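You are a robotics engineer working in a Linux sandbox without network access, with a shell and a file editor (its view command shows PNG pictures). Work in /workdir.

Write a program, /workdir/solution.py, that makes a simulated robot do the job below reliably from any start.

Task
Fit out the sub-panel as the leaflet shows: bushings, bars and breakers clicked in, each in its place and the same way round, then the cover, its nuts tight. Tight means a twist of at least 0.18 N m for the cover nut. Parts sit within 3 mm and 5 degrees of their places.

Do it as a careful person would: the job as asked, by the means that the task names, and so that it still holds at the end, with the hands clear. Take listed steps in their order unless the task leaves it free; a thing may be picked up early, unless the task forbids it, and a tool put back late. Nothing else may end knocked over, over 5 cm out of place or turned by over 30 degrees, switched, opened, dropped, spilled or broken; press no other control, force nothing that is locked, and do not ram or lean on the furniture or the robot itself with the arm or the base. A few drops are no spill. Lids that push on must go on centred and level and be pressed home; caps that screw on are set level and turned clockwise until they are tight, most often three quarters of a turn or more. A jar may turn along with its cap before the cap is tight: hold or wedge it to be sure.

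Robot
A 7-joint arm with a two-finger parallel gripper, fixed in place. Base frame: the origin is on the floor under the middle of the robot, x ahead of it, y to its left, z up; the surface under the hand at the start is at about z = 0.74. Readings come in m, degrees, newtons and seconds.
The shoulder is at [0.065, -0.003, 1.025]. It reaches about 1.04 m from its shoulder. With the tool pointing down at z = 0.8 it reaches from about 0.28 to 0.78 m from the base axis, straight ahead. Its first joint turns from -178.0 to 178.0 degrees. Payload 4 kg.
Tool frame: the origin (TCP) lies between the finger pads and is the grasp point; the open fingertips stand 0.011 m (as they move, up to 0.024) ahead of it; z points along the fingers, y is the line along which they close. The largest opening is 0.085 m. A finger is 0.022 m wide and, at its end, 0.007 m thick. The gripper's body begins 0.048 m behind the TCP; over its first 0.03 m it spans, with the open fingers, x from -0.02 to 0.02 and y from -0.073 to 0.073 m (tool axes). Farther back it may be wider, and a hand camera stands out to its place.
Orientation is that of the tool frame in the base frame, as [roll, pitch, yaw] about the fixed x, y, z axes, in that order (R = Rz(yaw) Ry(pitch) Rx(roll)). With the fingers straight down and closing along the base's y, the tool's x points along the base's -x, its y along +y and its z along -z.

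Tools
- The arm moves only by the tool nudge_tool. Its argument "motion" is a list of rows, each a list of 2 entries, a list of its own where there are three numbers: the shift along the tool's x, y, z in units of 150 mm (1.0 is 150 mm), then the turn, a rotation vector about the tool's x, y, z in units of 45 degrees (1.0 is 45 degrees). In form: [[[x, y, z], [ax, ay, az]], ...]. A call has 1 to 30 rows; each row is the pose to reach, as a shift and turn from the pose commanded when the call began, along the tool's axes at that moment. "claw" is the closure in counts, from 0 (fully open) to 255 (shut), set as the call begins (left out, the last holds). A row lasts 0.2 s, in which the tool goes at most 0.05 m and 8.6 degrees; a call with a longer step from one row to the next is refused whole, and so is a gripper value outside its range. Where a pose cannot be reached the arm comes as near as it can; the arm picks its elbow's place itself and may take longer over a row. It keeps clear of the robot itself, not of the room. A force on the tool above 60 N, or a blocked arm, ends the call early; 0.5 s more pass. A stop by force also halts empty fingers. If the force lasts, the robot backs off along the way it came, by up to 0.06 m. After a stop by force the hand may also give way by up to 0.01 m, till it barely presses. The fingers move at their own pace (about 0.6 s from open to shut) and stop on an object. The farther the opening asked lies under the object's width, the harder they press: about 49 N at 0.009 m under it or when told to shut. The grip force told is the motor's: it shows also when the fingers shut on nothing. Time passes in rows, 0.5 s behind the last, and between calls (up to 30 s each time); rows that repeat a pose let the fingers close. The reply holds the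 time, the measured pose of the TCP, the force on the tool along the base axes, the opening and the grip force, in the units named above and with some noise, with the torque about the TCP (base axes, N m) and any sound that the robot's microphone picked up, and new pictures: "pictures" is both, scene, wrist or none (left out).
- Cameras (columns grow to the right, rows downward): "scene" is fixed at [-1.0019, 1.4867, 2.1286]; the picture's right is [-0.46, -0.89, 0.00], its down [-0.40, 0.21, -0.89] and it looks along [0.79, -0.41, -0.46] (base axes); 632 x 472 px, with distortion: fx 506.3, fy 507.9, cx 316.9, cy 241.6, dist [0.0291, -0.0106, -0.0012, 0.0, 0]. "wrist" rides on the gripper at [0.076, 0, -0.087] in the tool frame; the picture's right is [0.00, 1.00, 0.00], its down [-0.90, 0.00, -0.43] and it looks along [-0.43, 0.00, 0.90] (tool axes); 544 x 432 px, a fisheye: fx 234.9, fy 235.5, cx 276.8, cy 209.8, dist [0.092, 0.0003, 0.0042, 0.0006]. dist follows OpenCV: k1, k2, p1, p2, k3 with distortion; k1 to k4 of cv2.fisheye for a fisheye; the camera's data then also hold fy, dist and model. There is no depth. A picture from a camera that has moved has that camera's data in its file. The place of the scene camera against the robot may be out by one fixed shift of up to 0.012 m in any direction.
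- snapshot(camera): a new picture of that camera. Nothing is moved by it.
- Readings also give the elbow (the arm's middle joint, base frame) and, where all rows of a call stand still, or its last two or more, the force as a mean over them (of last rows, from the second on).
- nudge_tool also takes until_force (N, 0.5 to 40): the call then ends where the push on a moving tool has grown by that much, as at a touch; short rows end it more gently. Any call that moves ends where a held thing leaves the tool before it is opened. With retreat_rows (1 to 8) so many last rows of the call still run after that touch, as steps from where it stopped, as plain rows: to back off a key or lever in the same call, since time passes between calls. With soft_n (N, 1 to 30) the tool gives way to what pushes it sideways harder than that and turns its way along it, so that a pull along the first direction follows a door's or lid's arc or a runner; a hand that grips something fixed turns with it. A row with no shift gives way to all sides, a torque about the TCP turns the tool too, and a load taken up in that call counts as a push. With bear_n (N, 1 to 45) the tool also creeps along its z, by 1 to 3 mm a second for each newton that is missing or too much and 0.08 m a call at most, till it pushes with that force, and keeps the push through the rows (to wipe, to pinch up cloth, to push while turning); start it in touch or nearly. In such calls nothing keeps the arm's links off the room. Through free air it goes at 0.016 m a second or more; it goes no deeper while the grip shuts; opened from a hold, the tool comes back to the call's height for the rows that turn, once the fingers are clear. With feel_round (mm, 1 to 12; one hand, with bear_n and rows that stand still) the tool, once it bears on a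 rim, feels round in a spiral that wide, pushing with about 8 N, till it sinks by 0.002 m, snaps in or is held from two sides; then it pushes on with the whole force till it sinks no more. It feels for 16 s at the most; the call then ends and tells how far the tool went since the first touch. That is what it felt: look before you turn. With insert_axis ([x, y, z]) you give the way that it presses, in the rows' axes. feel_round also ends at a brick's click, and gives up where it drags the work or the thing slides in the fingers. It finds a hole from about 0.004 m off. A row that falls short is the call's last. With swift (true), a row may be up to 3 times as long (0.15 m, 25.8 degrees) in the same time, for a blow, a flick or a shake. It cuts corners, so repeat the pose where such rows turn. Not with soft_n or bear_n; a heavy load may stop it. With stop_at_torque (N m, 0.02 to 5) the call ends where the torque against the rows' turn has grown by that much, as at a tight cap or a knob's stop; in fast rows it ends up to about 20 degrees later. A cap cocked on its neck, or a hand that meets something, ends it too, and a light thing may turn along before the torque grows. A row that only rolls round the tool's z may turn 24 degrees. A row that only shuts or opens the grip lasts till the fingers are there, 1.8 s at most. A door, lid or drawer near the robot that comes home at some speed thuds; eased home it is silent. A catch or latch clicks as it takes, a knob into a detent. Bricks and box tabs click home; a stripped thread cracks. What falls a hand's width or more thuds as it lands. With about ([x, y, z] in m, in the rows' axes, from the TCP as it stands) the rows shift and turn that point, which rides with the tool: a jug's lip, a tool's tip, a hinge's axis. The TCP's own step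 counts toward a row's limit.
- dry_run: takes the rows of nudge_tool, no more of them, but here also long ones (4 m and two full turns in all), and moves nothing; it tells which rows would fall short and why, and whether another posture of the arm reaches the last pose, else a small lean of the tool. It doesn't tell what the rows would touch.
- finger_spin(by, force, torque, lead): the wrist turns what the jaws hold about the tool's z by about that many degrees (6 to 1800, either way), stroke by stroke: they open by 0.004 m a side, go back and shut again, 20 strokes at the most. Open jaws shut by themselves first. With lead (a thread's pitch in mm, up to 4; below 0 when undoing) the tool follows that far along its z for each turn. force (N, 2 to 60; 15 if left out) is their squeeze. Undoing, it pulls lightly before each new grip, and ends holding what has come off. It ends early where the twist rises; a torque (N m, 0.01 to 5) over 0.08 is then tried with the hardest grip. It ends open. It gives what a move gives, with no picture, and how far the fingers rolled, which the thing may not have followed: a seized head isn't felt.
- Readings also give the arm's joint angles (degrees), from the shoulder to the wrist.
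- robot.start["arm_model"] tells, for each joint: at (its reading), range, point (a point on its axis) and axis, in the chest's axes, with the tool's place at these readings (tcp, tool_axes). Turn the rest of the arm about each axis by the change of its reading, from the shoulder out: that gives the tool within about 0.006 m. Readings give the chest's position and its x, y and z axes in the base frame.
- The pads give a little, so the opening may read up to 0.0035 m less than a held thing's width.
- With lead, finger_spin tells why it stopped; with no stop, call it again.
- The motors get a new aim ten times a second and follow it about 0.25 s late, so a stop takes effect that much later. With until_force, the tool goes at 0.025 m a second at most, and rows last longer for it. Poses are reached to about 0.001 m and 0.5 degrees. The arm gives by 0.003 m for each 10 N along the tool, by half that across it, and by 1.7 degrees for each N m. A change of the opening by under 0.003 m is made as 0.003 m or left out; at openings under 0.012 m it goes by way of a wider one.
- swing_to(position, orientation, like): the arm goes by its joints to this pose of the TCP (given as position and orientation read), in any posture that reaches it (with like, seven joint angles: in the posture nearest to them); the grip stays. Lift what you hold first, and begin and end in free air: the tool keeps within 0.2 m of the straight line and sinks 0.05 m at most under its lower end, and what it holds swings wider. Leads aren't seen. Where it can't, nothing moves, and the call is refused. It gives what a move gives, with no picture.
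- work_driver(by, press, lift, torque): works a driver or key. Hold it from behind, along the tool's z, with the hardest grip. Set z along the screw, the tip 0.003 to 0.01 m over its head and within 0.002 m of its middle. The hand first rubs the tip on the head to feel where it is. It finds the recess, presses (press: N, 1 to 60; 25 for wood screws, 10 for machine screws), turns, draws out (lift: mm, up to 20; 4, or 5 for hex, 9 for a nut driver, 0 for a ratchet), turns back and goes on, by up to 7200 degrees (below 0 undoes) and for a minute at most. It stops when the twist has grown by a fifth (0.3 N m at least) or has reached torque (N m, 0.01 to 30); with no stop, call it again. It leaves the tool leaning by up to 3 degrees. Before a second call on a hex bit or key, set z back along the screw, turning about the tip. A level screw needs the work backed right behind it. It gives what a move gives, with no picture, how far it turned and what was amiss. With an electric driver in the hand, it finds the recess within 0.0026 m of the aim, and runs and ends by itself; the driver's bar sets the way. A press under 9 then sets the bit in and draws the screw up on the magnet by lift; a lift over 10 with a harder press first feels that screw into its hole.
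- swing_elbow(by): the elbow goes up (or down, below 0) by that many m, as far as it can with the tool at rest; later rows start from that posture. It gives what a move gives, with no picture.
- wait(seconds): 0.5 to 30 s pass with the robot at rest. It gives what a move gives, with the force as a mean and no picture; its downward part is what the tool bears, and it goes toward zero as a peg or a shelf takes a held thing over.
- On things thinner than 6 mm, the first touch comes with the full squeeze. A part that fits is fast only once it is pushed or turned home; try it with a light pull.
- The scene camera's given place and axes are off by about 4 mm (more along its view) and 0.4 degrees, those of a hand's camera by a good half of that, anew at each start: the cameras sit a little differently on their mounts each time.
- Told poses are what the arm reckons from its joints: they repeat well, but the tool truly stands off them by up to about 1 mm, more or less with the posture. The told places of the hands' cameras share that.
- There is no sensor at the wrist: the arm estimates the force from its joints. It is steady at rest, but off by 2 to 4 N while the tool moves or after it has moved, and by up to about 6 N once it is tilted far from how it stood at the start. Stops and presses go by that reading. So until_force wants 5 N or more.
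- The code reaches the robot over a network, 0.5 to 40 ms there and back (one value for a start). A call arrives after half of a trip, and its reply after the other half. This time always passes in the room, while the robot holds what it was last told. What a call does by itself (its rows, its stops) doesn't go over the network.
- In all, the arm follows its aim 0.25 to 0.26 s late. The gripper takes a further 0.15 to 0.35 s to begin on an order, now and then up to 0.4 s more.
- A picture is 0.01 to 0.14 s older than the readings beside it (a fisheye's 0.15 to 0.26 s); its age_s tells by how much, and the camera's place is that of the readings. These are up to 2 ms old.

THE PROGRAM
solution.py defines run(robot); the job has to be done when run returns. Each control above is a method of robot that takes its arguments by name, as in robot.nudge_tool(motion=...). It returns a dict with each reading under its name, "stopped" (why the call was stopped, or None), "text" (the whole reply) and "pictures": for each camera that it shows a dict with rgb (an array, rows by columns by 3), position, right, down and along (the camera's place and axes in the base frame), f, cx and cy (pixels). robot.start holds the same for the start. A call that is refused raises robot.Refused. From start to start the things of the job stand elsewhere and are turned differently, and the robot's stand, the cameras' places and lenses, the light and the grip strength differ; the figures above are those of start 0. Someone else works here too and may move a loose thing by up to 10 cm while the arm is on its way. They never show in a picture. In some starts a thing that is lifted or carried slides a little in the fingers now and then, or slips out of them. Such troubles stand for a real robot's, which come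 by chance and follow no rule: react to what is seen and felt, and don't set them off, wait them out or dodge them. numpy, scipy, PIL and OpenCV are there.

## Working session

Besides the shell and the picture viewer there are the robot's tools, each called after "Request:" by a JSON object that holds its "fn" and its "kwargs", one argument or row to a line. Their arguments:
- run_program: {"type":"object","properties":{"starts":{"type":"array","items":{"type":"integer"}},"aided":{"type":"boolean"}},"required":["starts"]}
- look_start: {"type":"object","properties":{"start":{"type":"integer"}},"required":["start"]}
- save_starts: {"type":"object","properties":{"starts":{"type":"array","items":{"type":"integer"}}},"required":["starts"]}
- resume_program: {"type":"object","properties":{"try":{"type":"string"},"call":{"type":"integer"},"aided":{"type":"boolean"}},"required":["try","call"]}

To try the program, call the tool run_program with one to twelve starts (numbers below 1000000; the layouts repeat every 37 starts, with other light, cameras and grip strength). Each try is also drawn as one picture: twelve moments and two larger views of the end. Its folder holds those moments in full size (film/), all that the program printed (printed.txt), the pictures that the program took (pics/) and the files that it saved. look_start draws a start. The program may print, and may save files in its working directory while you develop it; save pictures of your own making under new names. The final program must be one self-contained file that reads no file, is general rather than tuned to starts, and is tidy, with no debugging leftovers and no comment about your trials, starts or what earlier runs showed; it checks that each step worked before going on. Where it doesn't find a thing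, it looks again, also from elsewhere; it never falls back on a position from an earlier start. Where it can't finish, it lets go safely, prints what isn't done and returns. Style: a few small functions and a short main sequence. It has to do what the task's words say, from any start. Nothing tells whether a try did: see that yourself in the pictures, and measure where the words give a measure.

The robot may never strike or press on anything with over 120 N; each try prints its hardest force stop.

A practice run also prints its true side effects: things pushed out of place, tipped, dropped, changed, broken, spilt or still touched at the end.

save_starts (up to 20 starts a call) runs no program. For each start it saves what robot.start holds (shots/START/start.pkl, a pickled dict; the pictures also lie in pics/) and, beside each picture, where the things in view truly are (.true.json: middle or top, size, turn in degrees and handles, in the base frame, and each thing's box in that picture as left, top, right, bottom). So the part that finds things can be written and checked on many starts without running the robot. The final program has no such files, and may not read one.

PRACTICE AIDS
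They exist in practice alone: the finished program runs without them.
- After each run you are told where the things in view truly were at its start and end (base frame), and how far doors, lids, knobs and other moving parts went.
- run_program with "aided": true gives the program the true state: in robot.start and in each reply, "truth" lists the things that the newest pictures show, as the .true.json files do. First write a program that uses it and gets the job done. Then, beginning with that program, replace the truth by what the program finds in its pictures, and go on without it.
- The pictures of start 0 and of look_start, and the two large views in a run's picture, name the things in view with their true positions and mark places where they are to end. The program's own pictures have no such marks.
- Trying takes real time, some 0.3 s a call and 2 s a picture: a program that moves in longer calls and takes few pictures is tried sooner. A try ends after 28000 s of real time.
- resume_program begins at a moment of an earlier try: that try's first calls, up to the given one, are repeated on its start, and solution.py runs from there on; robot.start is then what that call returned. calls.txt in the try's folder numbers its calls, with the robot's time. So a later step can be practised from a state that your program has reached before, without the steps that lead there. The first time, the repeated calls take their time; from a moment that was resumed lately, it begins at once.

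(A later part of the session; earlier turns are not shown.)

```bash
cd /workdir && cat src/b_shapes.py && cat dev/cam.py dev/base.py dev/ba.py
```

```text
# ---------------------------------------------------------------- shapes

# Mean and spread of each paint: log brightness, red minus green, green minus blue (see colour_features).
PAINTS = {
    "bench": ((0.00, 0.20, 0.28), (0.35, 0.04, 0.06)),
    "wood": ((0.25, 0.18, 0.28), (0.35, 0.04, 0.06)),
    "black": ((-0.85, 0.00, 0.00), (0.35, 0.05, 0.06)),
    "grey": ((0.00, -0.03, -0.04), (0.35, 0.04, 0.06)),
    "white": ((0.45, 0.01, 0.02), (0.25, 0.04, 0.06)),
    "steel": ((0.10, 0.00, 0.00), (0.45, 0.04, 0.06)),
    "brass": ((0.00, 0.30, 0.70), (0.40, 0.10, 0.20)),
    "yellow": ((0.05, 0.30, 0.90), (0.35, 0.10, 0.25)),
    "copper": ((0.05, 0.45, 0.25), (0.50, 0.15, 0.10)),
    "blue": ((-0.35, -0.40, -0.70), (0.35, 0.12, 0.20)),
    "green": ((-0.35, -0.55, 0.45), (0.35, 0.20, 0.15)),
    "red": ((-0.40, 1.00, 0.00), (0.35, 0.35, 0.10)),
}
PAINT = {name: index for index, name in enumerate(PAINTS)}
PAINT_MEAN, PAINT_SPREAD = np.array(list(PAINTS.values()), np.float32).transpose(1, 0, 2)


def box(paint, x, y, z, axis=-1):
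    """A block; each extent is a (low, high) pair or a half size."""
    return PAINT[paint], axis, [np.sort(e) if np.ndim(e) else (-e, e) for e in (x, y, z)]


def around(middle, half):
    return middle - half, middle + half


def rod(paint, x, y, radius, z):
    """A cylinder along z."""
    return box(paint, around(x, radius), around(y, radius), z, axis=2)


class Shape:
    """A solid made of blocks and cylinders."""

    def __init__(self, *solids):
        self.paint = np.array([s[0] for s in solids])
        self.axis = np.array([s[1] for s in solids])
        self.low, self.high = np.array([s[2] for s in solids], float).transpose(2, 0, 1) / 1000
        self.middle, self.half = (self.low + self.high) / 2, (self.high - self.low) / 2
        self.radial = (self.axis[:, None] >= 0) & (self.axis[:, None] != np.arange(3))
        self.corners = lattice(*zip(self.low.min(0), self.high.max(0)))
        self.centre = self.corners.mean(0)
        self.radius = norm(self.corners[0] - self.centre)

    def cast(self, origins, rays):
        """For each ray: the distance to the solid that it meets (or inf), that solid (or -1) and its face."""
        rays = np.where(abs(rays) < 1e-6, 1e-6, rays).astype(np.float32)
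        origins = np.broadcast_to(origins, rays.shape).astype(np.float32)
        depth, solid, face = np.full(len(rays), np.inf), np.full(len(rays), -1), np.zeros(len(rays), int)
        for index, (middle, half, radial) in enumerate(zip(self.middle, self.half, self.radial)):
            offset = middle.astype(np.float32) - origins
            mid, reach = offset / rays, half.astype(np.float32) / abs(rays)
            enter, leave = mid - reach, mid + reach
            at = np.flatnonzero(np.maximum(np.maximum(enter[:, 0], enter[:, 1]), enter[:, 2])
                                <= np.minimum(np.minimum(leave[:, 0], leave[:, 1]), leave[:, 2]))
            enter, leave = enter[at], leave[at]
            if radial.any():
                ray, off = rays[at][:, radial], offset[at][:, radial]
                square = (ray * ray).sum(1)
                nearest = (ray * off).sum(1) / square
                inside = half[radial][0] ** 2 - ((off - ray * nearest[:, None]) ** 2).sum(1)
                chord = np.sign(inside) * np.sqrt(abs(inside) / square)
                enter[:, radial], leave[:, radial] = (nearest - chord)[:, None], (nearest + chord)[:, None]
            first = enter.max(1)
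            hit = (first <= leave.min(1)) & (first > 0) & (first < depth[at])
            depth[at[hit]], solid[at[hit]], face[at[hit]] = first[hit], index, enter[hit].argmax(1)
        return depth, solid, face

    def distance(self, points):
        """Signed distance of points from the shape."""
        offset = abs(points[..., None, :] - self.middle)
        over = np.where(self.radial, norm(offset * self.radial)[..., None], offset) - self.half
        outside = np.maximum(over, 0) * np.where(self.radial, np.sqrt(0.5), 1)
        return (norm(outside) + np.minimum(over.max(-1), 0)).min(-1)

    @functools.cache
    def skin(self, step):
        """Points all over the surface."""
        points = []
        for low, high, middle, half, radial in zip(self.low, self.high, self.middle, self.half, self.radial):
            offset = lattice(*[spread(a, b, step) for a, b in zip(low, high)]) - middle
            offset = offset[(abs(offset) > half - 1e-9).any(1)]
            if radial.any():
                offset[:, radial] = unit(offset[:, radial]) * abs(offset[:, radial]).max(1, keepdims=True)
            points.append(offset + middle)
        points = np.concatenate(points)
        return points[self.distance(points) > -1e-4]

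    @functools.cache
    def creases(self):
        """Points on the edges, each with the edge's direction."""
        step, edges = max(0.002, self.radius / 40), []
        for middle, half, axis in zip(self.middle, self.half, self.axis):
            for k in range(3) if axis < 0 else [axis]:
                along, u, v = np.roll(np.eye(3), -k, 0)
                if axis < 0:
                    places = spread(-half[k], half[k], step)[1:-1]
                    edges += [(middle + t * along + half * (a * u + b * v), along)
                              for t in places for a in (-1, 1) for b in (-1, 1)]
                else:
                    count = max(6, int(2 * np.pi * (half @ u) / step))
                    edges += [(middle + half * (end * along + np.cos(a) * u + np.sin(a) * v), np.cos(a) * v - np.sin(a) * u)
                              for a in np.arange(count) * 2 * np.pi / count for end in (-1, 1)]
        edges = np.array(edges)
        return edges[self.distance(edges[:, 0]) > -1e-4]

    def edges(self, eye):
        """The creases and, as seen from the eye, the outlines of the cylinders."""
        edges = []
        for middle, half, axis, radial in zip(self.middle, self.half, self.axis, self.radial):
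            if axis >= 0 and half[axis] > 0.0015:
                along, toward = np.eye(3)[axis], (eye - middle) * radial
                facing = min(half[radial][0] / norm(toward), 1)
                side = np.cross(along, unit(toward)) * np.sqrt(1 - facing ** 2)
                edges += [(middle + t * along + half * (facing * unit(toward) + sign * side), along)
                          for t in spread(-half[axis], half[axis], 0.0015)[1:-1] for sign in (-1, 1)]
        return np.concatenate([self.creases(), np.reshape(edges, (-1, 2, 3))])


def breaker(paint, toggle, poles=1, extra=()):
    half = 12.5 * poles - 0.4
    screws = [rod("brass", 25 * k - 12.5 * (poles - 1), 29, 4, (54, 55.5)) for k in range(poles)]
    holes = [box("black", around(25 * k - 12.5 * (poles - 1), 4), (37, 37.6), (37, 44)) for k in range(poles)]
    return Shape(box(paint, half, 37.5, (10, 54)), box(paint, half, 21, (54, 70)), box(paint, half - 2.5, 25, (0, 10)),
                 box(toggle, half - 5, (-7, -1), (70, 79)), box("white", 10, (-19.5, -11), (70, 70.1)),
                 *screws, *holes, *extra)


def bar(paint, screw):
    places = np.linspace(-30, 30, 6)
    return Shape(box(paint, 37.5, 6, (0, 17)), *[rod(screw, x, 0, 3, (17, 20)) for x in places],
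                 *[box("black", around(x, 2), 6.1, around(11.5, 2), axis=1) for x in places])


def frame(paint, x, y, wall, z):
    """Four walls inside the given outline."""
    (left, right), (front, back) = x, y
    return [box(paint, x, (front, front + wall), z), box(paint, x, (back - wall, back), z),
            box(paint, (left, left + wall), y, z), box(paint, (right - wall, right), y, z)]


SLOT_X = 25.0 * np.arange(8) - 87.5
SOCKET_X, SOCKET_Y = (-60, 0, 60), -77
HOLDER_X, HOLDER_Y = 48, 67
STUDS = [(x, y) for x in (-110, 110) for y in (-95, 95)]

SHAPES = {
    "can": Shape(
        box("grey", 125, 110, (0, 2)), *frame("grey", (-125, 125), (-110, 110), 2, (0, 68)),
        *[box("grey", around(x, 14), around(y, 14), (0, 68)) for x, y in STUDS],
        *[rod("steel", x, y, 3, (68, 83)) for x, y in STUDS],
        box("black", 104, (-46, 42), (0, 8)), box("black", 104, (-46, -25.5), (0, 18)), box("black", 104, (25.5, 42), (0, 18)),
        *[box("black", around(x, 2.3), 26, (0, 18)) for x in np.arange(-100, 101, 25)],
        *[box("copper", around(x, 5.5), 18, (8, 9)) for x in SLOT_X],
        *[rod("grey", x, SOCKET_Y, 15, (0, 19)) for x in SOCKET_X],
        *[rod("black", x, SOCKET_Y, 11, (19, 19.1)) for x in SOCKET_X],
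        *[solid for paint, x in (("white", -HOLDER_X), ("green", HOLDER_X)) for solid in (
            box(paint, around(x, 41), around(HOLDER_Y, 9.5), (0, 30)),
            *frame(paint, around(x, 41), around(HOLDER_Y, 9.5), 3, (30, 38)))]),
    "cover": Shape(
        box("grey", 125, (23, 110), (0, 2)), box("grey", 125, (-110, -23), (0, 2)),
        box("grey", (-125, -102), 23, (0, 2)), box("grey", (102, 125), 23, (0, 2)),
        box("black", 30, around(-45, 4), (2, 22)), box("black", 30, around(45, 4), (2, 22)),
        box("white", (-25, 75), (62, 92), (2, 2.1)), rod("yellow", -60, 68, 8, (2, 2.1)),
        *[rod("black", x, y, 4.2, (2, 2.1)) for x, y in STUDS]),
    "bushing": Shape(rod("blue", 0, 0, 12, (13, 34)), rod("blue", 0, 0, 14, (10, 13)), rod("blue", 0, 0, 10, (0, 10)),
                     rod("black", 0, 0, 7, (34, 34.1))),
    "ground bar": bar("brass", "green"),
    "neutral bar": bar("steel", "steel"),
    "double breaker": breaker("black", "yellow", poles=2),
    "lighting breaker": breaker("black", "blue"),
    "outlet breaker": breaker("grey", "red"),
    "arc fault breaker": breaker("white", "black", extra=[box("green", 6, (8, 17), (70, 72))]),
    "nut": Shape(rod("black", 0, 0, 12.7, (3, 15)), rod("black", 0, 0, 8, (0, 3))),
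    "parts board": Shape(
        box("wood", 131, 146, (0, 6)), *frame("wood", (-131, 131), (-146, 146), 6, (0, 12)),
        *[box("wood", (-124, end), around(y, 6), (6, 17)) for y, end in ((126.5, 124), (63.5, 124), (19.5, 18), (-43.5, 18))],
        *[rod("wood", x, -108, 17, (6, 17)) for x in (-80, 0, 80)]),
    "cover board": Shape(
        box("wood", 133, 146, (0, 6)), *frame("wood", (-133, 133), (-146, 146), 6, (0, 12)),
        *[box("wood", around(x, 5), (-58, 122), (6, 18)) for x in (-69, 69)]),
    "leaflet": Shape(box("white", 210, (0, 297), (-3, 0))),
}

import numpy as np, cv2, json
class View:
    def __init__(s,d):
        s.rgb=d['rgb'];s.p=np.array(d['position'],float)
        R=np.array([d['right'],d['down'],d['along']],float).T
        u,_,v=np.linalg.svd(R);s.R=u@v
        s.f=np.array([d['f'],d.get('fy',d['f'])]);s.c=np.array([d['cx'],d['cy']]);s.k=np.array(d.get('dist',[0]*5),float);s.fish=d.get('model')=='fisheye'
    def project(s,P):
        Q=(np.asarray(P,float)-s.p)@s.R
        if s.fish:
            r=np.hypot(Q[...,0],Q[...,1])+1e-12;t=np.arctan2(r,Q[...,2]);t2=t*t;k=s.k
            td=t*(1+t2*(k[0]+t2*(k[1]+t2*(k[2]+t2*k[3]))))
            return Q[...,:2]*(td/r)[...,None]*s.f+s.c
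        x=Q[...,0]/Q[...,2];y=Q[...,1]/Q[...,2];r2=x*x+y*y;k=s.k
        g=1+r2*(k[0]+r2*(k[1]+r2*k[4]))
        return np.stack([x*g+2*k[2]*x*y+k[3]*(r2+2*x*x),y*g+k[2]*(r2+2*y*y)+2*k[3]*x*y],-1)*s.f+s.c
    def rays(s,uv):
        m=(np.asarray(uv,float)-s.c)/s.f;k=s.k
        if s.fish:
            td=np.linalg.norm(m,axis=-1)+1e-12;t=td.copy()
            for _ in range(12):
                t2=t*t;t=t-(t*(1+t2*(k[0]+t2*(k[1]+t2*(k[2]+t2*k[3]))))-td)/(1+t2*(3*k[0]+t2*(5*k[1]+t2*(7*k[2]+9*t2*k[3]))))
            Q=np.concatenate([m*(np.sin(t)/td)[...,None],np.cos(t)[...,None]],-1)
        else:
            K=np.array([[s.f[0],0,s.c[0]],[0,s.f[1],s.c[1]],[0,0,1]])
            m=cv2.undistortPoints(np.asarray(uv,float).reshape(-1,1,2),K,k).reshape(m.shape)
            Q=np.concatenate([m,np.ones(m.shape[:-1]+(1,))],-1);Q/=np.linalg.norm(Q,axis=-1,keepdims=True)
        return Q@s.R.T
    def on_z(s,uv,z):
        d=s.rays(uv);return s.p+d*((z-s.p[2])/d[...,2])[...,None]
    def warp(s,o,ex,ey,w,h,interp=cv2.INTER_CUBIC):
        g=np.mgrid[:h,:w];P=o+g[1][...,None]*ex+g[0][...,None]*ey
        uv=s.project(P).astype(np.float32)
        return cv2.remap(s.rgb,uv[...,0],uv[...,1],interp)
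def load(path):
    path=path[:-4] if path.endswith('.png') else path
    d=json.load(open(path+'.json'));d['rgb']=cv2.imread(path+'.png')[:,:,::-1].copy();return View(d)
def tri(obs):
    A=np.zeros((3,3));b=np.zeros(3)
    for v,uv in obs:
        d=v.rays(np.array(uv,float));M=np.eye(3)-np.outer(d,d);A+=M;b+=M@v.p
    P=np.linalg.solve(A,b);return P,[np.round(v.project(P)-uv,1) for v,uv in obs]
def save(n,rgb): cv2.imwrite(n,np.ascontiguousarray(rgb[:,:,::-1]))
import numpy as np, cv2, pickle, json
from scipy.spatial.transform import Rotation as Rot
def unit(v):
    v=np.asarray(v,float); return v/np.linalg.norm(v)
def pose(R,p):
    T=np.eye(4);T[:3,:3]=R;T[:3,3]=p;return T
def rz(d): return Rot.from_euler('z',d,degrees=True).as_matrix()
def ry(d): return Rot.from_euler('y',d,degrees=True).as_matrix()
def rx(d): return Rot.from_euler('x',d,degrees=True).as_matrix()
DOWN=np.diag([-1.,1,-1])
CAMP=np.array([0.076,0,-0.087])
class Arm:
    def __init__(s,robot):
        s.r=robot;s.last=robot.start;s.cmd=s.meas();s.log=[]
    def meas(s):
        return pose(Rot.from_euler('xyz',s.last['orientation'],degrees=True).as_matrix(),s.last['position'])
    def rows(s,T,step=0.045,ang=8):
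        D=np.linalg.inv(s.cmd)@T
        rv=Rot.from_matrix(D[:3,:3]).as_rotvec(degrees=True)
        n=int(max(1,np.ceil(np.linalg.norm(D[:3,3])/step),np.ceil(np.linalg.norm(rv)/ang)))
        return [[list(D[:3,3]*k/n/0.15),list(rv*k/n/45)] for k in range(1,n+1)]
    def go(s,T,step=0.045,ang=8,**kw):
        rows=s.rows(T,step,ang)
        while len(rows)>28:
            r=rows[:25]
            s.last=s.r.nudge_tool(motion=r)
            s.cmd=s.cmd@pose(Rot.from_rotvec(np.array(r[-1][1])*45,degrees=True).as_matrix(),np.array(r[-1][0])*.15)
            rows=s.rows(T,step,ang)
        if 'pictures' in kw: rows=rows+[rows[-1]]*2
        s.last=s.r.nudge_tool(motion=rows,**kw)
        s.cmd=T.copy()
        e=np.linalg.inv(T)@s.meas()
        if s.last['stopped'] or np.linalg.norm(e[:3,3])>0.003:
            print('short',s.last['text']);s.cmd=s.meas()
        return s.last
def cam_pose(eye,target,downhint):
    """tool pose with the wrist camera at eye looking at target, picture-down toward downhint"""
    a=unit(np.array(target)-eye);d=unit(downhint-a*(a@downhint));r=np.cross(d,a)
    Rc=np.array([r,d,a]).T
    Rt=np.array([[0,1,0],unit([-0.903,0,-0.4295]),unit([-0.4295,0,0.903])]).T
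    R=Rc@Rt.T
    return pose(R,eye-R@CAMP)
class Kin:
    def __init__(s,start):
        m=start['arm_model'];C=np.array(start['chest axes']).T;o=np.array(start['chest position'])
        s.q0=np.radians(m['at']);s.lim=np.radians(m['range']);s.pt=np.array(m['point'])@C.T+o
        s.ax=np.array([unit(a) for a in m['axis']])@C.T
        s.T0=pose(Rot.from_euler('xyz',start['orientation'],degrees=True).as_matrix(),start['position'])
    def fk(s,q):
        T=np.eye(4);P=[];A=[]
        Rs=Rot.from_rotvec(s.ax*(q-s.q0)[:,None]).as_matrix()
        for R,p,a in zip(Rs,s.pt,s.ax):
            P.append(T[:3,:3]@p+T[:3,3]);A.append(T[:3,:3]@a)
            T=T@pose(R,p-R@p)
        return T@s.T0,np.array(P),np.array(A)
    def ik(s,T,q=None):
        if q is None:
            az=np.arctan2(T[1,3],T[0,3]-.06);q=np.array([az,.6,0,1.3,0,1.1,0])
            F=s.fk(q)[0];q[6]=-np.arctan2(F[:3,1]@T[:3,0],F[:3,0]@T[:3,0])
        q=q.copy();idx=[0,1,3,4,5,6]
        for _ in range(40):
            F,P,A=s.fk(q)
            e=np.r_[T[:3,3]-F[:3,3],0.3*Rot.from_matrix(T[:3,:3]@F[:3,:3].T).as_rotvec()]
            if np.linalg.norm(e)<1e-4: break
            J=np.vstack([np.cross(A,F[:3,3]-P).T,0.3*A.T])[:,idx]
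            d=np.linalg.solve(J.T@J+1e-4*np.eye(6),J.T@e);q[idx]+=d*min(1,.5/abs(d).max())
            q[:6]=np.clip(q[:6],s.lim[:6,0],s.lim[:6,1])
        q[6]=(q[6]+np.pi)%(2*np.pi)-np.pi
        return q,np.linalg.norm(e)
def follow(a,poses,**kw):
    rows=[]
    for i in range(0,len(poses),26):
        part=poses[i:i+26];rows=[]
        for T in part:
            D=np.linalg.inv(a.cmd)@T;rows.append([list(D[:3,3]/.15),list(Rot.from_matrix(D[:3,:3]).as_rotvec(degrees=True)/45)])
        last=i+26>=len(poses)
        a.last=a.r.nudge_tool(motion=rows+([rows[-1]]*2 if last else []),**(kw if last else {}))
        a.cmd=part[-1]
        e=np.linalg.inv(a.cmd)@a.meas()
        if a.last['stopped'] or np.linalg.norm(e[:3,3])>0.003 or np.linalg.norm(Rot.from_matrix(e[:3,:3]).as_rotvec())>.03:
            print('short',a.last['text']);a.cmd=a.meas();return False
    return True
def travel(a,k,T,zsafe,**kw):
    q1,err=k.ik(T)
    if err>1e-3 or abs(q1[6])>np.radians(172): print('unreachable',T[:3,3],err,np.degrees(q1).round());return False
    q0=np.radians(a.last['joint angles'])
    A=a.cmd.copy();A[2,3]=max(A[2,3],zsafe);B=T.copy();B[2,3]=max(B[2,3],zsafe)
    P=[]
    def line(U,V):
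        n=int(np.ceil(np.linalg.norm(U[:3,3]-V[:3,3])/.045));return [pose(V[:3,:3],U[:3,3]+(V[:3,3]-U[:3,3])*i/n) for i in range(1,n+1)]
    P+=line(a.cmd,A)
    Rs=[k.fk(q0+(q1-q0)*t)[0][:3,:3] for t in np.linspace(0,1,41)]
    ang=max(np.degrees(Rot.from_matrix(Rs[i].T@Rs[i+1]).magnitude()) for i in range(40))*40
    n=int(max(1,np.ceil(ang/7),np.ceil(np.linalg.norm(A[:3,3]-B[:3,3])/.045)))
    P+=[pose(k.fk(q0+(q1-q0)*i/n)[0][:3,:3] if i<n else B[:3,:3],A[:3,3]+(B[:3,3]-A[:3,3])*i/n) for i in range(1,n+1)]
    P+=line(B,T)
    ok=follow(a,P,**kw)
    print(np.degrees(q1).round(),a.last['joint angles'])
    return ok
def home(a,k):
    T=pose(rz(-40)@DOWN,[.42,.12,1.08]);T=pose(rz(50)@DOWN,[.42,.12,1.08]) if a.last['joint angles'][6]<0 else T
    q,_=k.ik(T)
    a.last=a.r.swing_to(position=list(T[:3,3]),orientation=list(Rot.from_matrix(T[:3,:3]).as_euler('xyz',degrees=True)),like=list(np.degrees(q)));a.cmd=T
    print(np.degrees(q).round(),a.last['text'])
from cam import *
import glob,pickle,sys,copy
from scipy.spatial.transform import Rotation as Rot
def matches(V,maxd=0.25):
    sift=cv2.SIFT_create(contrastThreshold=0.02,enable_precise_upscale=True)
    F=[]
    for v in V:
        m=np.zeros(v.rgb.shape[:2],np.uint8);cv2.circle(m,(277,210),255,255,-1);m[240:,:200]=0;m[240:,350:]=0;m[345:]=0
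        k,d=sift.detectAndCompute(cv2.cvtColor(v.rgb,cv2.COLOR_RGB2GRAY),m)
        F.append((np.array([p.pt for p in k]),d))
    I=[];J=[];A=[];B=[]
    bf=cv2.BFMatcher()
    for i in range(len(V)):
        for j in range(i):
            if not 0.02<np.linalg.norm(V[i].p-V[j].p)<maxd: continue
            mm=[a for a,b in bf.knnMatch(F[i][1],F[j][1],2) if a.distance<.7*b.distance]
            if len(mm)<5: continue
            A+=list(F[i][0][[m.queryIdx for m in mm]]);B+=list(F[j][0][[m.trainIdx for m in mm]]);I+=[i]*len(mm);J+=[j]*len(mm)
    return [np.array(k) for k in (I,J,A,B)]
def corrected(v,x):
    w=copy.copy(v);w.p=v.p+v.R@x[:3];w.R=v.R@Rot.from_rotvec(x[3:6]).as_matrix()
    if len(x)>6: w.f=v.f*(1+x[6]);w.c=v.c+x[7:9]*100;w.k=v.k+[x[9],0,0,0]
    return w
def res(x,V,M):
    W=[corrected(v,x) for v in V];I,J,A,B=M
    R=np.array([w.R for w in W]);P=np.array([w.p for w in W]);w=copy.copy(W[0]);w.R=np.eye(3)
    da=np.einsum('nij,nj->ni',R[I],w.rays(A));db=np.einsum('nij,nj->ni',R[J],w.rays(B));t=P[J]-P[I]
    n1=np.cross(t,db);n2=np.cross(t,da);e=(da*n1).sum(1)
    return 235*e/np.sqrt((n1**2).sum(1)+(n2**2).sum(1))
def calib(V,n=6,M=None):
    M=M or matches(V);x=np.zeros(n)
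    for sc in (3,3,2,1,1,.5,.5,.4,.4,.4,.4,.4):
        r=res(x,V,M);Jm=np.array([(res(x+d,V,M)-r)/1e-6 for d in np.eye(n)*1e-6]).T
        w=1/(1+(r/sc)**2)**2;x=x-np.linalg.solve(Jm.T@(Jm*w[:,None])+np.eye(n)*1e3,Jm.T@(w*r)+x*1e3)
    r=res(x,V,M);print((abs(r)<2).sum(),'med',np.median(abs(r)[abs(r)<2]),'was',np.median(abs(res(x*0,V,M))[abs(r)<2]),np.round(x[:3]*1000,2),np.round(np.degrees(x[3:6]),3),x[6:])
    return x
if __name__=='__main__':
    fs=sorted(glob.glob(sys.argv[1]+'/pics/*wrist.png'));V=[load(f) for f in fs];M=matches(V)
    x=calib(V,6,M);calib(V,10,M)
    pickle.dump({f.split('/')[-1][:3]:corrected(v,x) for f,v in zip(fs,V)},open(sys.argv[2],'wb'))
```

```bash
cd /workdir && cat dev/ex4.py dev/sweep.py dev/truth.py dev/mont.py && cat data/1/truth.json | head -c 2500; ls data/1/pics | head -60
```

```text
def joints(T):
    w=T[:3,3]-0.3095*T[:3,2]-[.06,0,1.025];d=np.linalg.norm(w)
    if d>0.72: return None
    j1=np.degrees(np.arctan2(w[1],w[0]));j4=np.degrees(np.arccos((d*d-.4208**2-.3143**2)/(2*.4208*.3143)))
    j2=np.degrees(np.arccos(w[2]/d)-np.arctan2(.3143*np.sin(np.radians(j4)),.4208+.3143*np.cos(np.radians(j4))))
    a,b,c=Rot.from_matrix((rz(j1)@ry(j2+j4)).T@T[:3,:3]@rz(180)).as_euler('ZYZ',degrees=True)
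    q=np.array([j1,j2,0,j4,-a,b,-c])
    return q if abs(a)<100 and 15<b<112 and abs(c)<160 and j4<140 else None
def run(robot):
    a=Arm(robot);k=Kin(robot.start)
    def u(y): return np.array([np.cos(np.radians(y)),np.sin(np.radians(y)),0])
    Z=np.array([0,0,1.])
    def swing(T):
        q=joints(T)
        a.last=robot.swing_to(position=list(T[:3,3]),orientation=list(Rot.from_matrix(T[:3,:3]).as_euler('xyz',degrees=True)),like=list(q));a.cmd=T
    def aim(eye,P,roll):
        d=unit(P-eye);h=u(roll);h=unit(h-d*(h@d))
        return cam_pose(eye,eye+d+0.26*h,h)
    S=np.array([.06,0,0])
    truth={}
    def note(r):
        for t in r.get('truth',[]): truth[(t['name'],tuple(t['centre']))]=t
    note(robot.start)
    for i,az in enumerate((85,50,15,-20)):
        T=aim(S+u(az)*.56+Z*1.22,S+u(az)*.68+Z*.74,az+180)
        if i==0:
            A=a.cmd.copy();A[2,3]=1.12;a.go(A);swing(T)
        travel(a,k,T,0.9,pictures='wrist');note(a.last)
    L=list(truth.values())
    can=np.array([t for t in L if t['name']=='sub-panel can'][0]['centre'])
    cover=np.array([t for t in L if t['name']=='panel cover'][0]['centre'])
    parts=np.array([t['centre'] for t in L if 'cover' not in t['name'] and 'can' not in t['name']])
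    def look(P,h,side,lean,roll):
        az=np.degrees(np.arctan2(P[1],P[0]-.06))
        for back in np.arange(0,.3,.02):
            eye=P+Z*h+u(az+side)*lean-u(az)*back
            T=aim(eye,P,az+roll)
            if joints(T) is not None and np.hypot(*(eye-S)[:2])<(0.8 if az<np.degrees(np.arctan2(can[1],can[0]-.06))-20 else .72):
                travel(a,k,T,0.9,pictures='wrist');note(a.last);return
        print('no view',P)
    m=(parts.min(0)+parts.max(0))/2;az=np.degrees(np.arctan2(m[1],m[0]-.06))
    for off,side,roll in ((-.08,-135,90),(.1,-60,120),(.1,60,180),(0,0,180),(-.08,135,-100),(-.08,180,-70)):
        look(m+u(az)*off,.27,side,.12 if side else 0,roll)
    for side,lean,roll in ((90,.05,-60),(180,.08,-110),(0,.03,180),(-90,.06,110),(-135,.08,50)): look(can,.24,side,lean,roll)
    for side,lean,roll in ((-120,.1,110),(0,0,180),(150,.12,-110)): look(cover*.6+.4*(cover-unit((cover-S)*[1,1,0])*.2),.28,side,lean,roll)
    yaw=[t['yaw'] for t in L if 'breaker' in t['name'] and t['tilt']==0 and t['yaw'] in (-45,-90)][0]+90
    look(can+u(yaw)*.2+u(yaw-90)*.1+Z*.02,.17,180,.13,50)
    json.dump(list(truth.values()),open('truth.json','w'))
from cam import *
import pickle
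from scipy.spatial.transform import Rotation as Rot
def valid(uv):
    u,v=uv[...,0],uv[...,1]
    return (np.hypot(u-277,v-210)<262)&(v>2)&((v<235)|((v<345)&(abs(u-277)<75+(v-235)*0.1)))
def ortho(V,o,ex,ey,w,h):
    g=np.mgrid[:h,:w];P=o+g[1][...,None]*ex+g[0][...,None]*ey;out=[]
    for v in V:
        uv=v.project(P).astype(np.float32);im=cv2.remap(v.rgb,uv[...,0],uv[...,1],cv2.INTER_CUBIC).astype(np.float32)
        im[~valid(uv)]=np.nan;out.append(im)
    return np.array(out)
def grid(im,x0,y0,s,step=10):
    im=im.copy();h,w=im.shape[:2]
    for k in range(-300,301,step):
        u=int(round((k/1000-x0)/s));v=int(round((y0-k/1000)/s))
        if 0<=u<w: cv2.line(im,(u,0),(u,8),(255,255,0),1);cv2.putText(im,str(k),(u-10,20),0,.35,(255,255,0),1)
        if 0<=v<h: cv2.line(im,(0,v),(8,v),(255,255,0),1);cv2.putText(im,str(k),(10,v+4),0,.35,(255,255,0),1)
    return im
def crop(v,P,half,n=240,up=(0,0,1)):
    a=np.array(P)-v.p;a/=np.linalg.norm(a);r=np.cross(a,up);r/=np.linalg.norm(r);d=np.cross(a,r);s=2*half/n
    return v.warp(np.array(P)-r*half-d*half,r*s,d*s,n,n),(np.array(P)-r*half-d*half,r*s,d*s)
def near(D,P,k):
    L=[(np.linalg.norm(v.p-P),n) for n,v in D.items() if valid(v.project(np.array(P)+np.array([[0,0,0],[.015,0,0],[-.015,0,0],[0,.015,0],[0,-.015,0]]))).all()]
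    return [n for _,n in sorted(L)[:k]]
import json,sys
def truth(s):
    out=[]
    for c in ('scene','wrist'):
        for t in json.load(open(f'/workdir/shots/{s}/pics/000_{c}.true.json'))['things']:
            t=dict(t);t.pop('box',None)
            if t not in out: out.append(t)
    return sorted(out,key=lambda t:t['name'])
if __name__=='__main__':
    for s in sys.argv[1:]:
        print('start',s)
        for t in truth(s): print('  ',*[v for k,v in t.items()])
import sys,cv2,numpy as np
# mont.py out cols scale files...
out,cols,sc=sys.argv[1],int(sys.argv[2]),float(sys.argv[3])
I=[cv2.imread(f) for f in sys.argv[4:]]
h,w=I[0].shape[:2]
I=[cv2.resize(i,(int(w*sc),int(h*sc)),interpolation=cv2.INTER_CUBIC if sc>1 else cv2.INTER_AREA) for i in I]
for i,f in zip(I,sys.argv[4:]): cv2.putText(i,f.split('/')[-1][:-4],(2,14),0,0.5,(0,255,255),1)
while len(I)%cols: I.append(I[0]*0)
cv2.imwrite(out,np.vstack([np.hstack(I[k:k+cols]) for k in range(0,len(I),cols)]))
[{"name": "sub-panel can", "centre": [0.608, 0.07, 0.781], "size": [0.25, 0.22, 0.083], "yaw": -80.0, "tilt": 0, "foot_top_z": [0.74, 0.823]}, {"name": "panel cover", "centre": [0.557, 0.466, 0.769], "size": [0.25, 0.22, 0.022], "yaw": 32.0, "tilt": 0, "foot_top_z": [0.758, 0.78]}, {"name": "double breaker", "centre": [0.508, -0.203, 0.787], "size": [0.05, 0.075, 0.08], "yaw": -90.0, "tilt": 0, "foot_top_z": [0.747, 0.827]}, {"name": "lighting breaker", "centre": [0.617, -0.299, 0.787], "size": [0.024, 0.075, 0.08], "yaw": -137.0, "tilt": 0, "foot_top_z": [0.747, 0.827]}, {"name": "cover nut", "centre": [0.395, 0.458, 0.753], "size": [0.026, 0.026, 0.015], "yaw": -80.0, "tilt": 0, "foot_top_z": [0.746, 0.761]}, {"name": "arc fault breaker", "centre": [0.615, -0.121, 0.787], "size": [0.024, 0.075, 0.08], "yaw": -90.0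, "tilt": 0, "foot_top_z": [0.747, 0.827]}, {"name": "outlet breaker", "centre": [0.634, -0.395, 0.756], "size": [0.024, 0.075, 0.08], "yaw": -90.0, "tilt": 98, "foot_top_z": [0.738, 0.774]}, {"name": "lighting breaker", "centre": [0.508, -0.127, 0.787], "size": [0.024, 0.075, 0.08], "yaw": -90.0, "tilt": 0, "foot_top_z": [0.747, 0.827]}, {"name": "cable bushing", "centre": [0.412, -0.305, 0.764], "size": [0.029, 0.028, 0.034], "yaw": -90.0, "tilt": 0, "foot_top_z": [0.747, 0.781]}, {"name": "outlet breaker", "centre": [0.615, -0.173, 0.787], "size": [0.024, 0.075, 0.08], "yaw": -90.0, "tilt": 0, "foot_top_z": [0.747, 0.827]}, {"name": "arc fault breaker", "centre": [0.71, -0.232, 0.756], "size": [0.024, 0.075, 0.08], "yaw": 0.0, "tilt": 97, "foot_top_z": [0.738, 0.774]}, {"name": "ground bar", "centre": [0.48, -0.303, 0.756], "size": [0.075, 0.012, 0.02], "yaw": -90.0, "tilt": 0, "foot_top_z": [0.746, 0.766]}, {"name": "neutral bar", "centre": [0.436, -0.238, 0.752], "size": [0.075, 0.012, 0.02], "yaw": 67.0, "tilt": 90, "foot_top_z": [0.746, 0.758]}, {"name": "cable bushing", "centre": [0.529, -0.394, 0.753], "size": [0.029, 0.028, 0.034], "yaw": 129.0, "tilt": 97, "foot_top_z": [0.737, 0.769]}, {"name": "cable bushing", "centre": [0.388, -0.251, 0.759], "size": [0.029, 0.028, 0.034], "yaw": -8.0, "tilt": 97, "foot_top_z": [0.743, 0.775]}, {"name": "cover nut", "centre": [0.413, 0.352, 0.753], "size": [0.026, 0.026, 0.015], "yaw": -135.0, "tilt": 0, "foot_top_z": [0.746, 0.761]}]000_scene.json
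000_scene.png
000_wrist.json
000_wrist.png
004_wrist.json
004_wrist.png
005_wrist.json
005_wrist.png
006_wrist.json
006_wrist.png
008_wrist.json
008_wrist.png
009_wrist.json
009_wrist.png
011_wrist.json
011_wrist.png
012_wrist.json
012_wrist.png
014_wrist.json
014_wrist.png
015_wrist.json
015_wrist.png
017_wrist.json
017_wrist.png
018_wrist.json
018_wrist.png
020_wrist.json
020_wrist.png
021_wrist.json
021_wrist.png
023_wrist.json
023_wrist.png
024_wrist.json
024_wrist.png
026_wrist.json
026_wrist.png
027_wrist.json
027_wrist.png
029_wrist.json
029_wrist.png
032_wrist.json
032_wrist.png
```

View /workdir/start0/pics/000_scene.png

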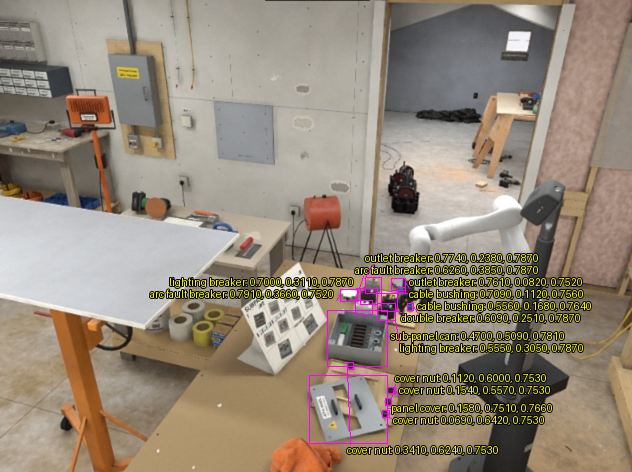

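```bash
cd /workdir && f=$(ls data/1/pics/*wrist.png); python dev/mont.py tmp/a.png 4 0.8 $(echo $f | cut -d' ' -f2-17)
```

```text
(no output)
```

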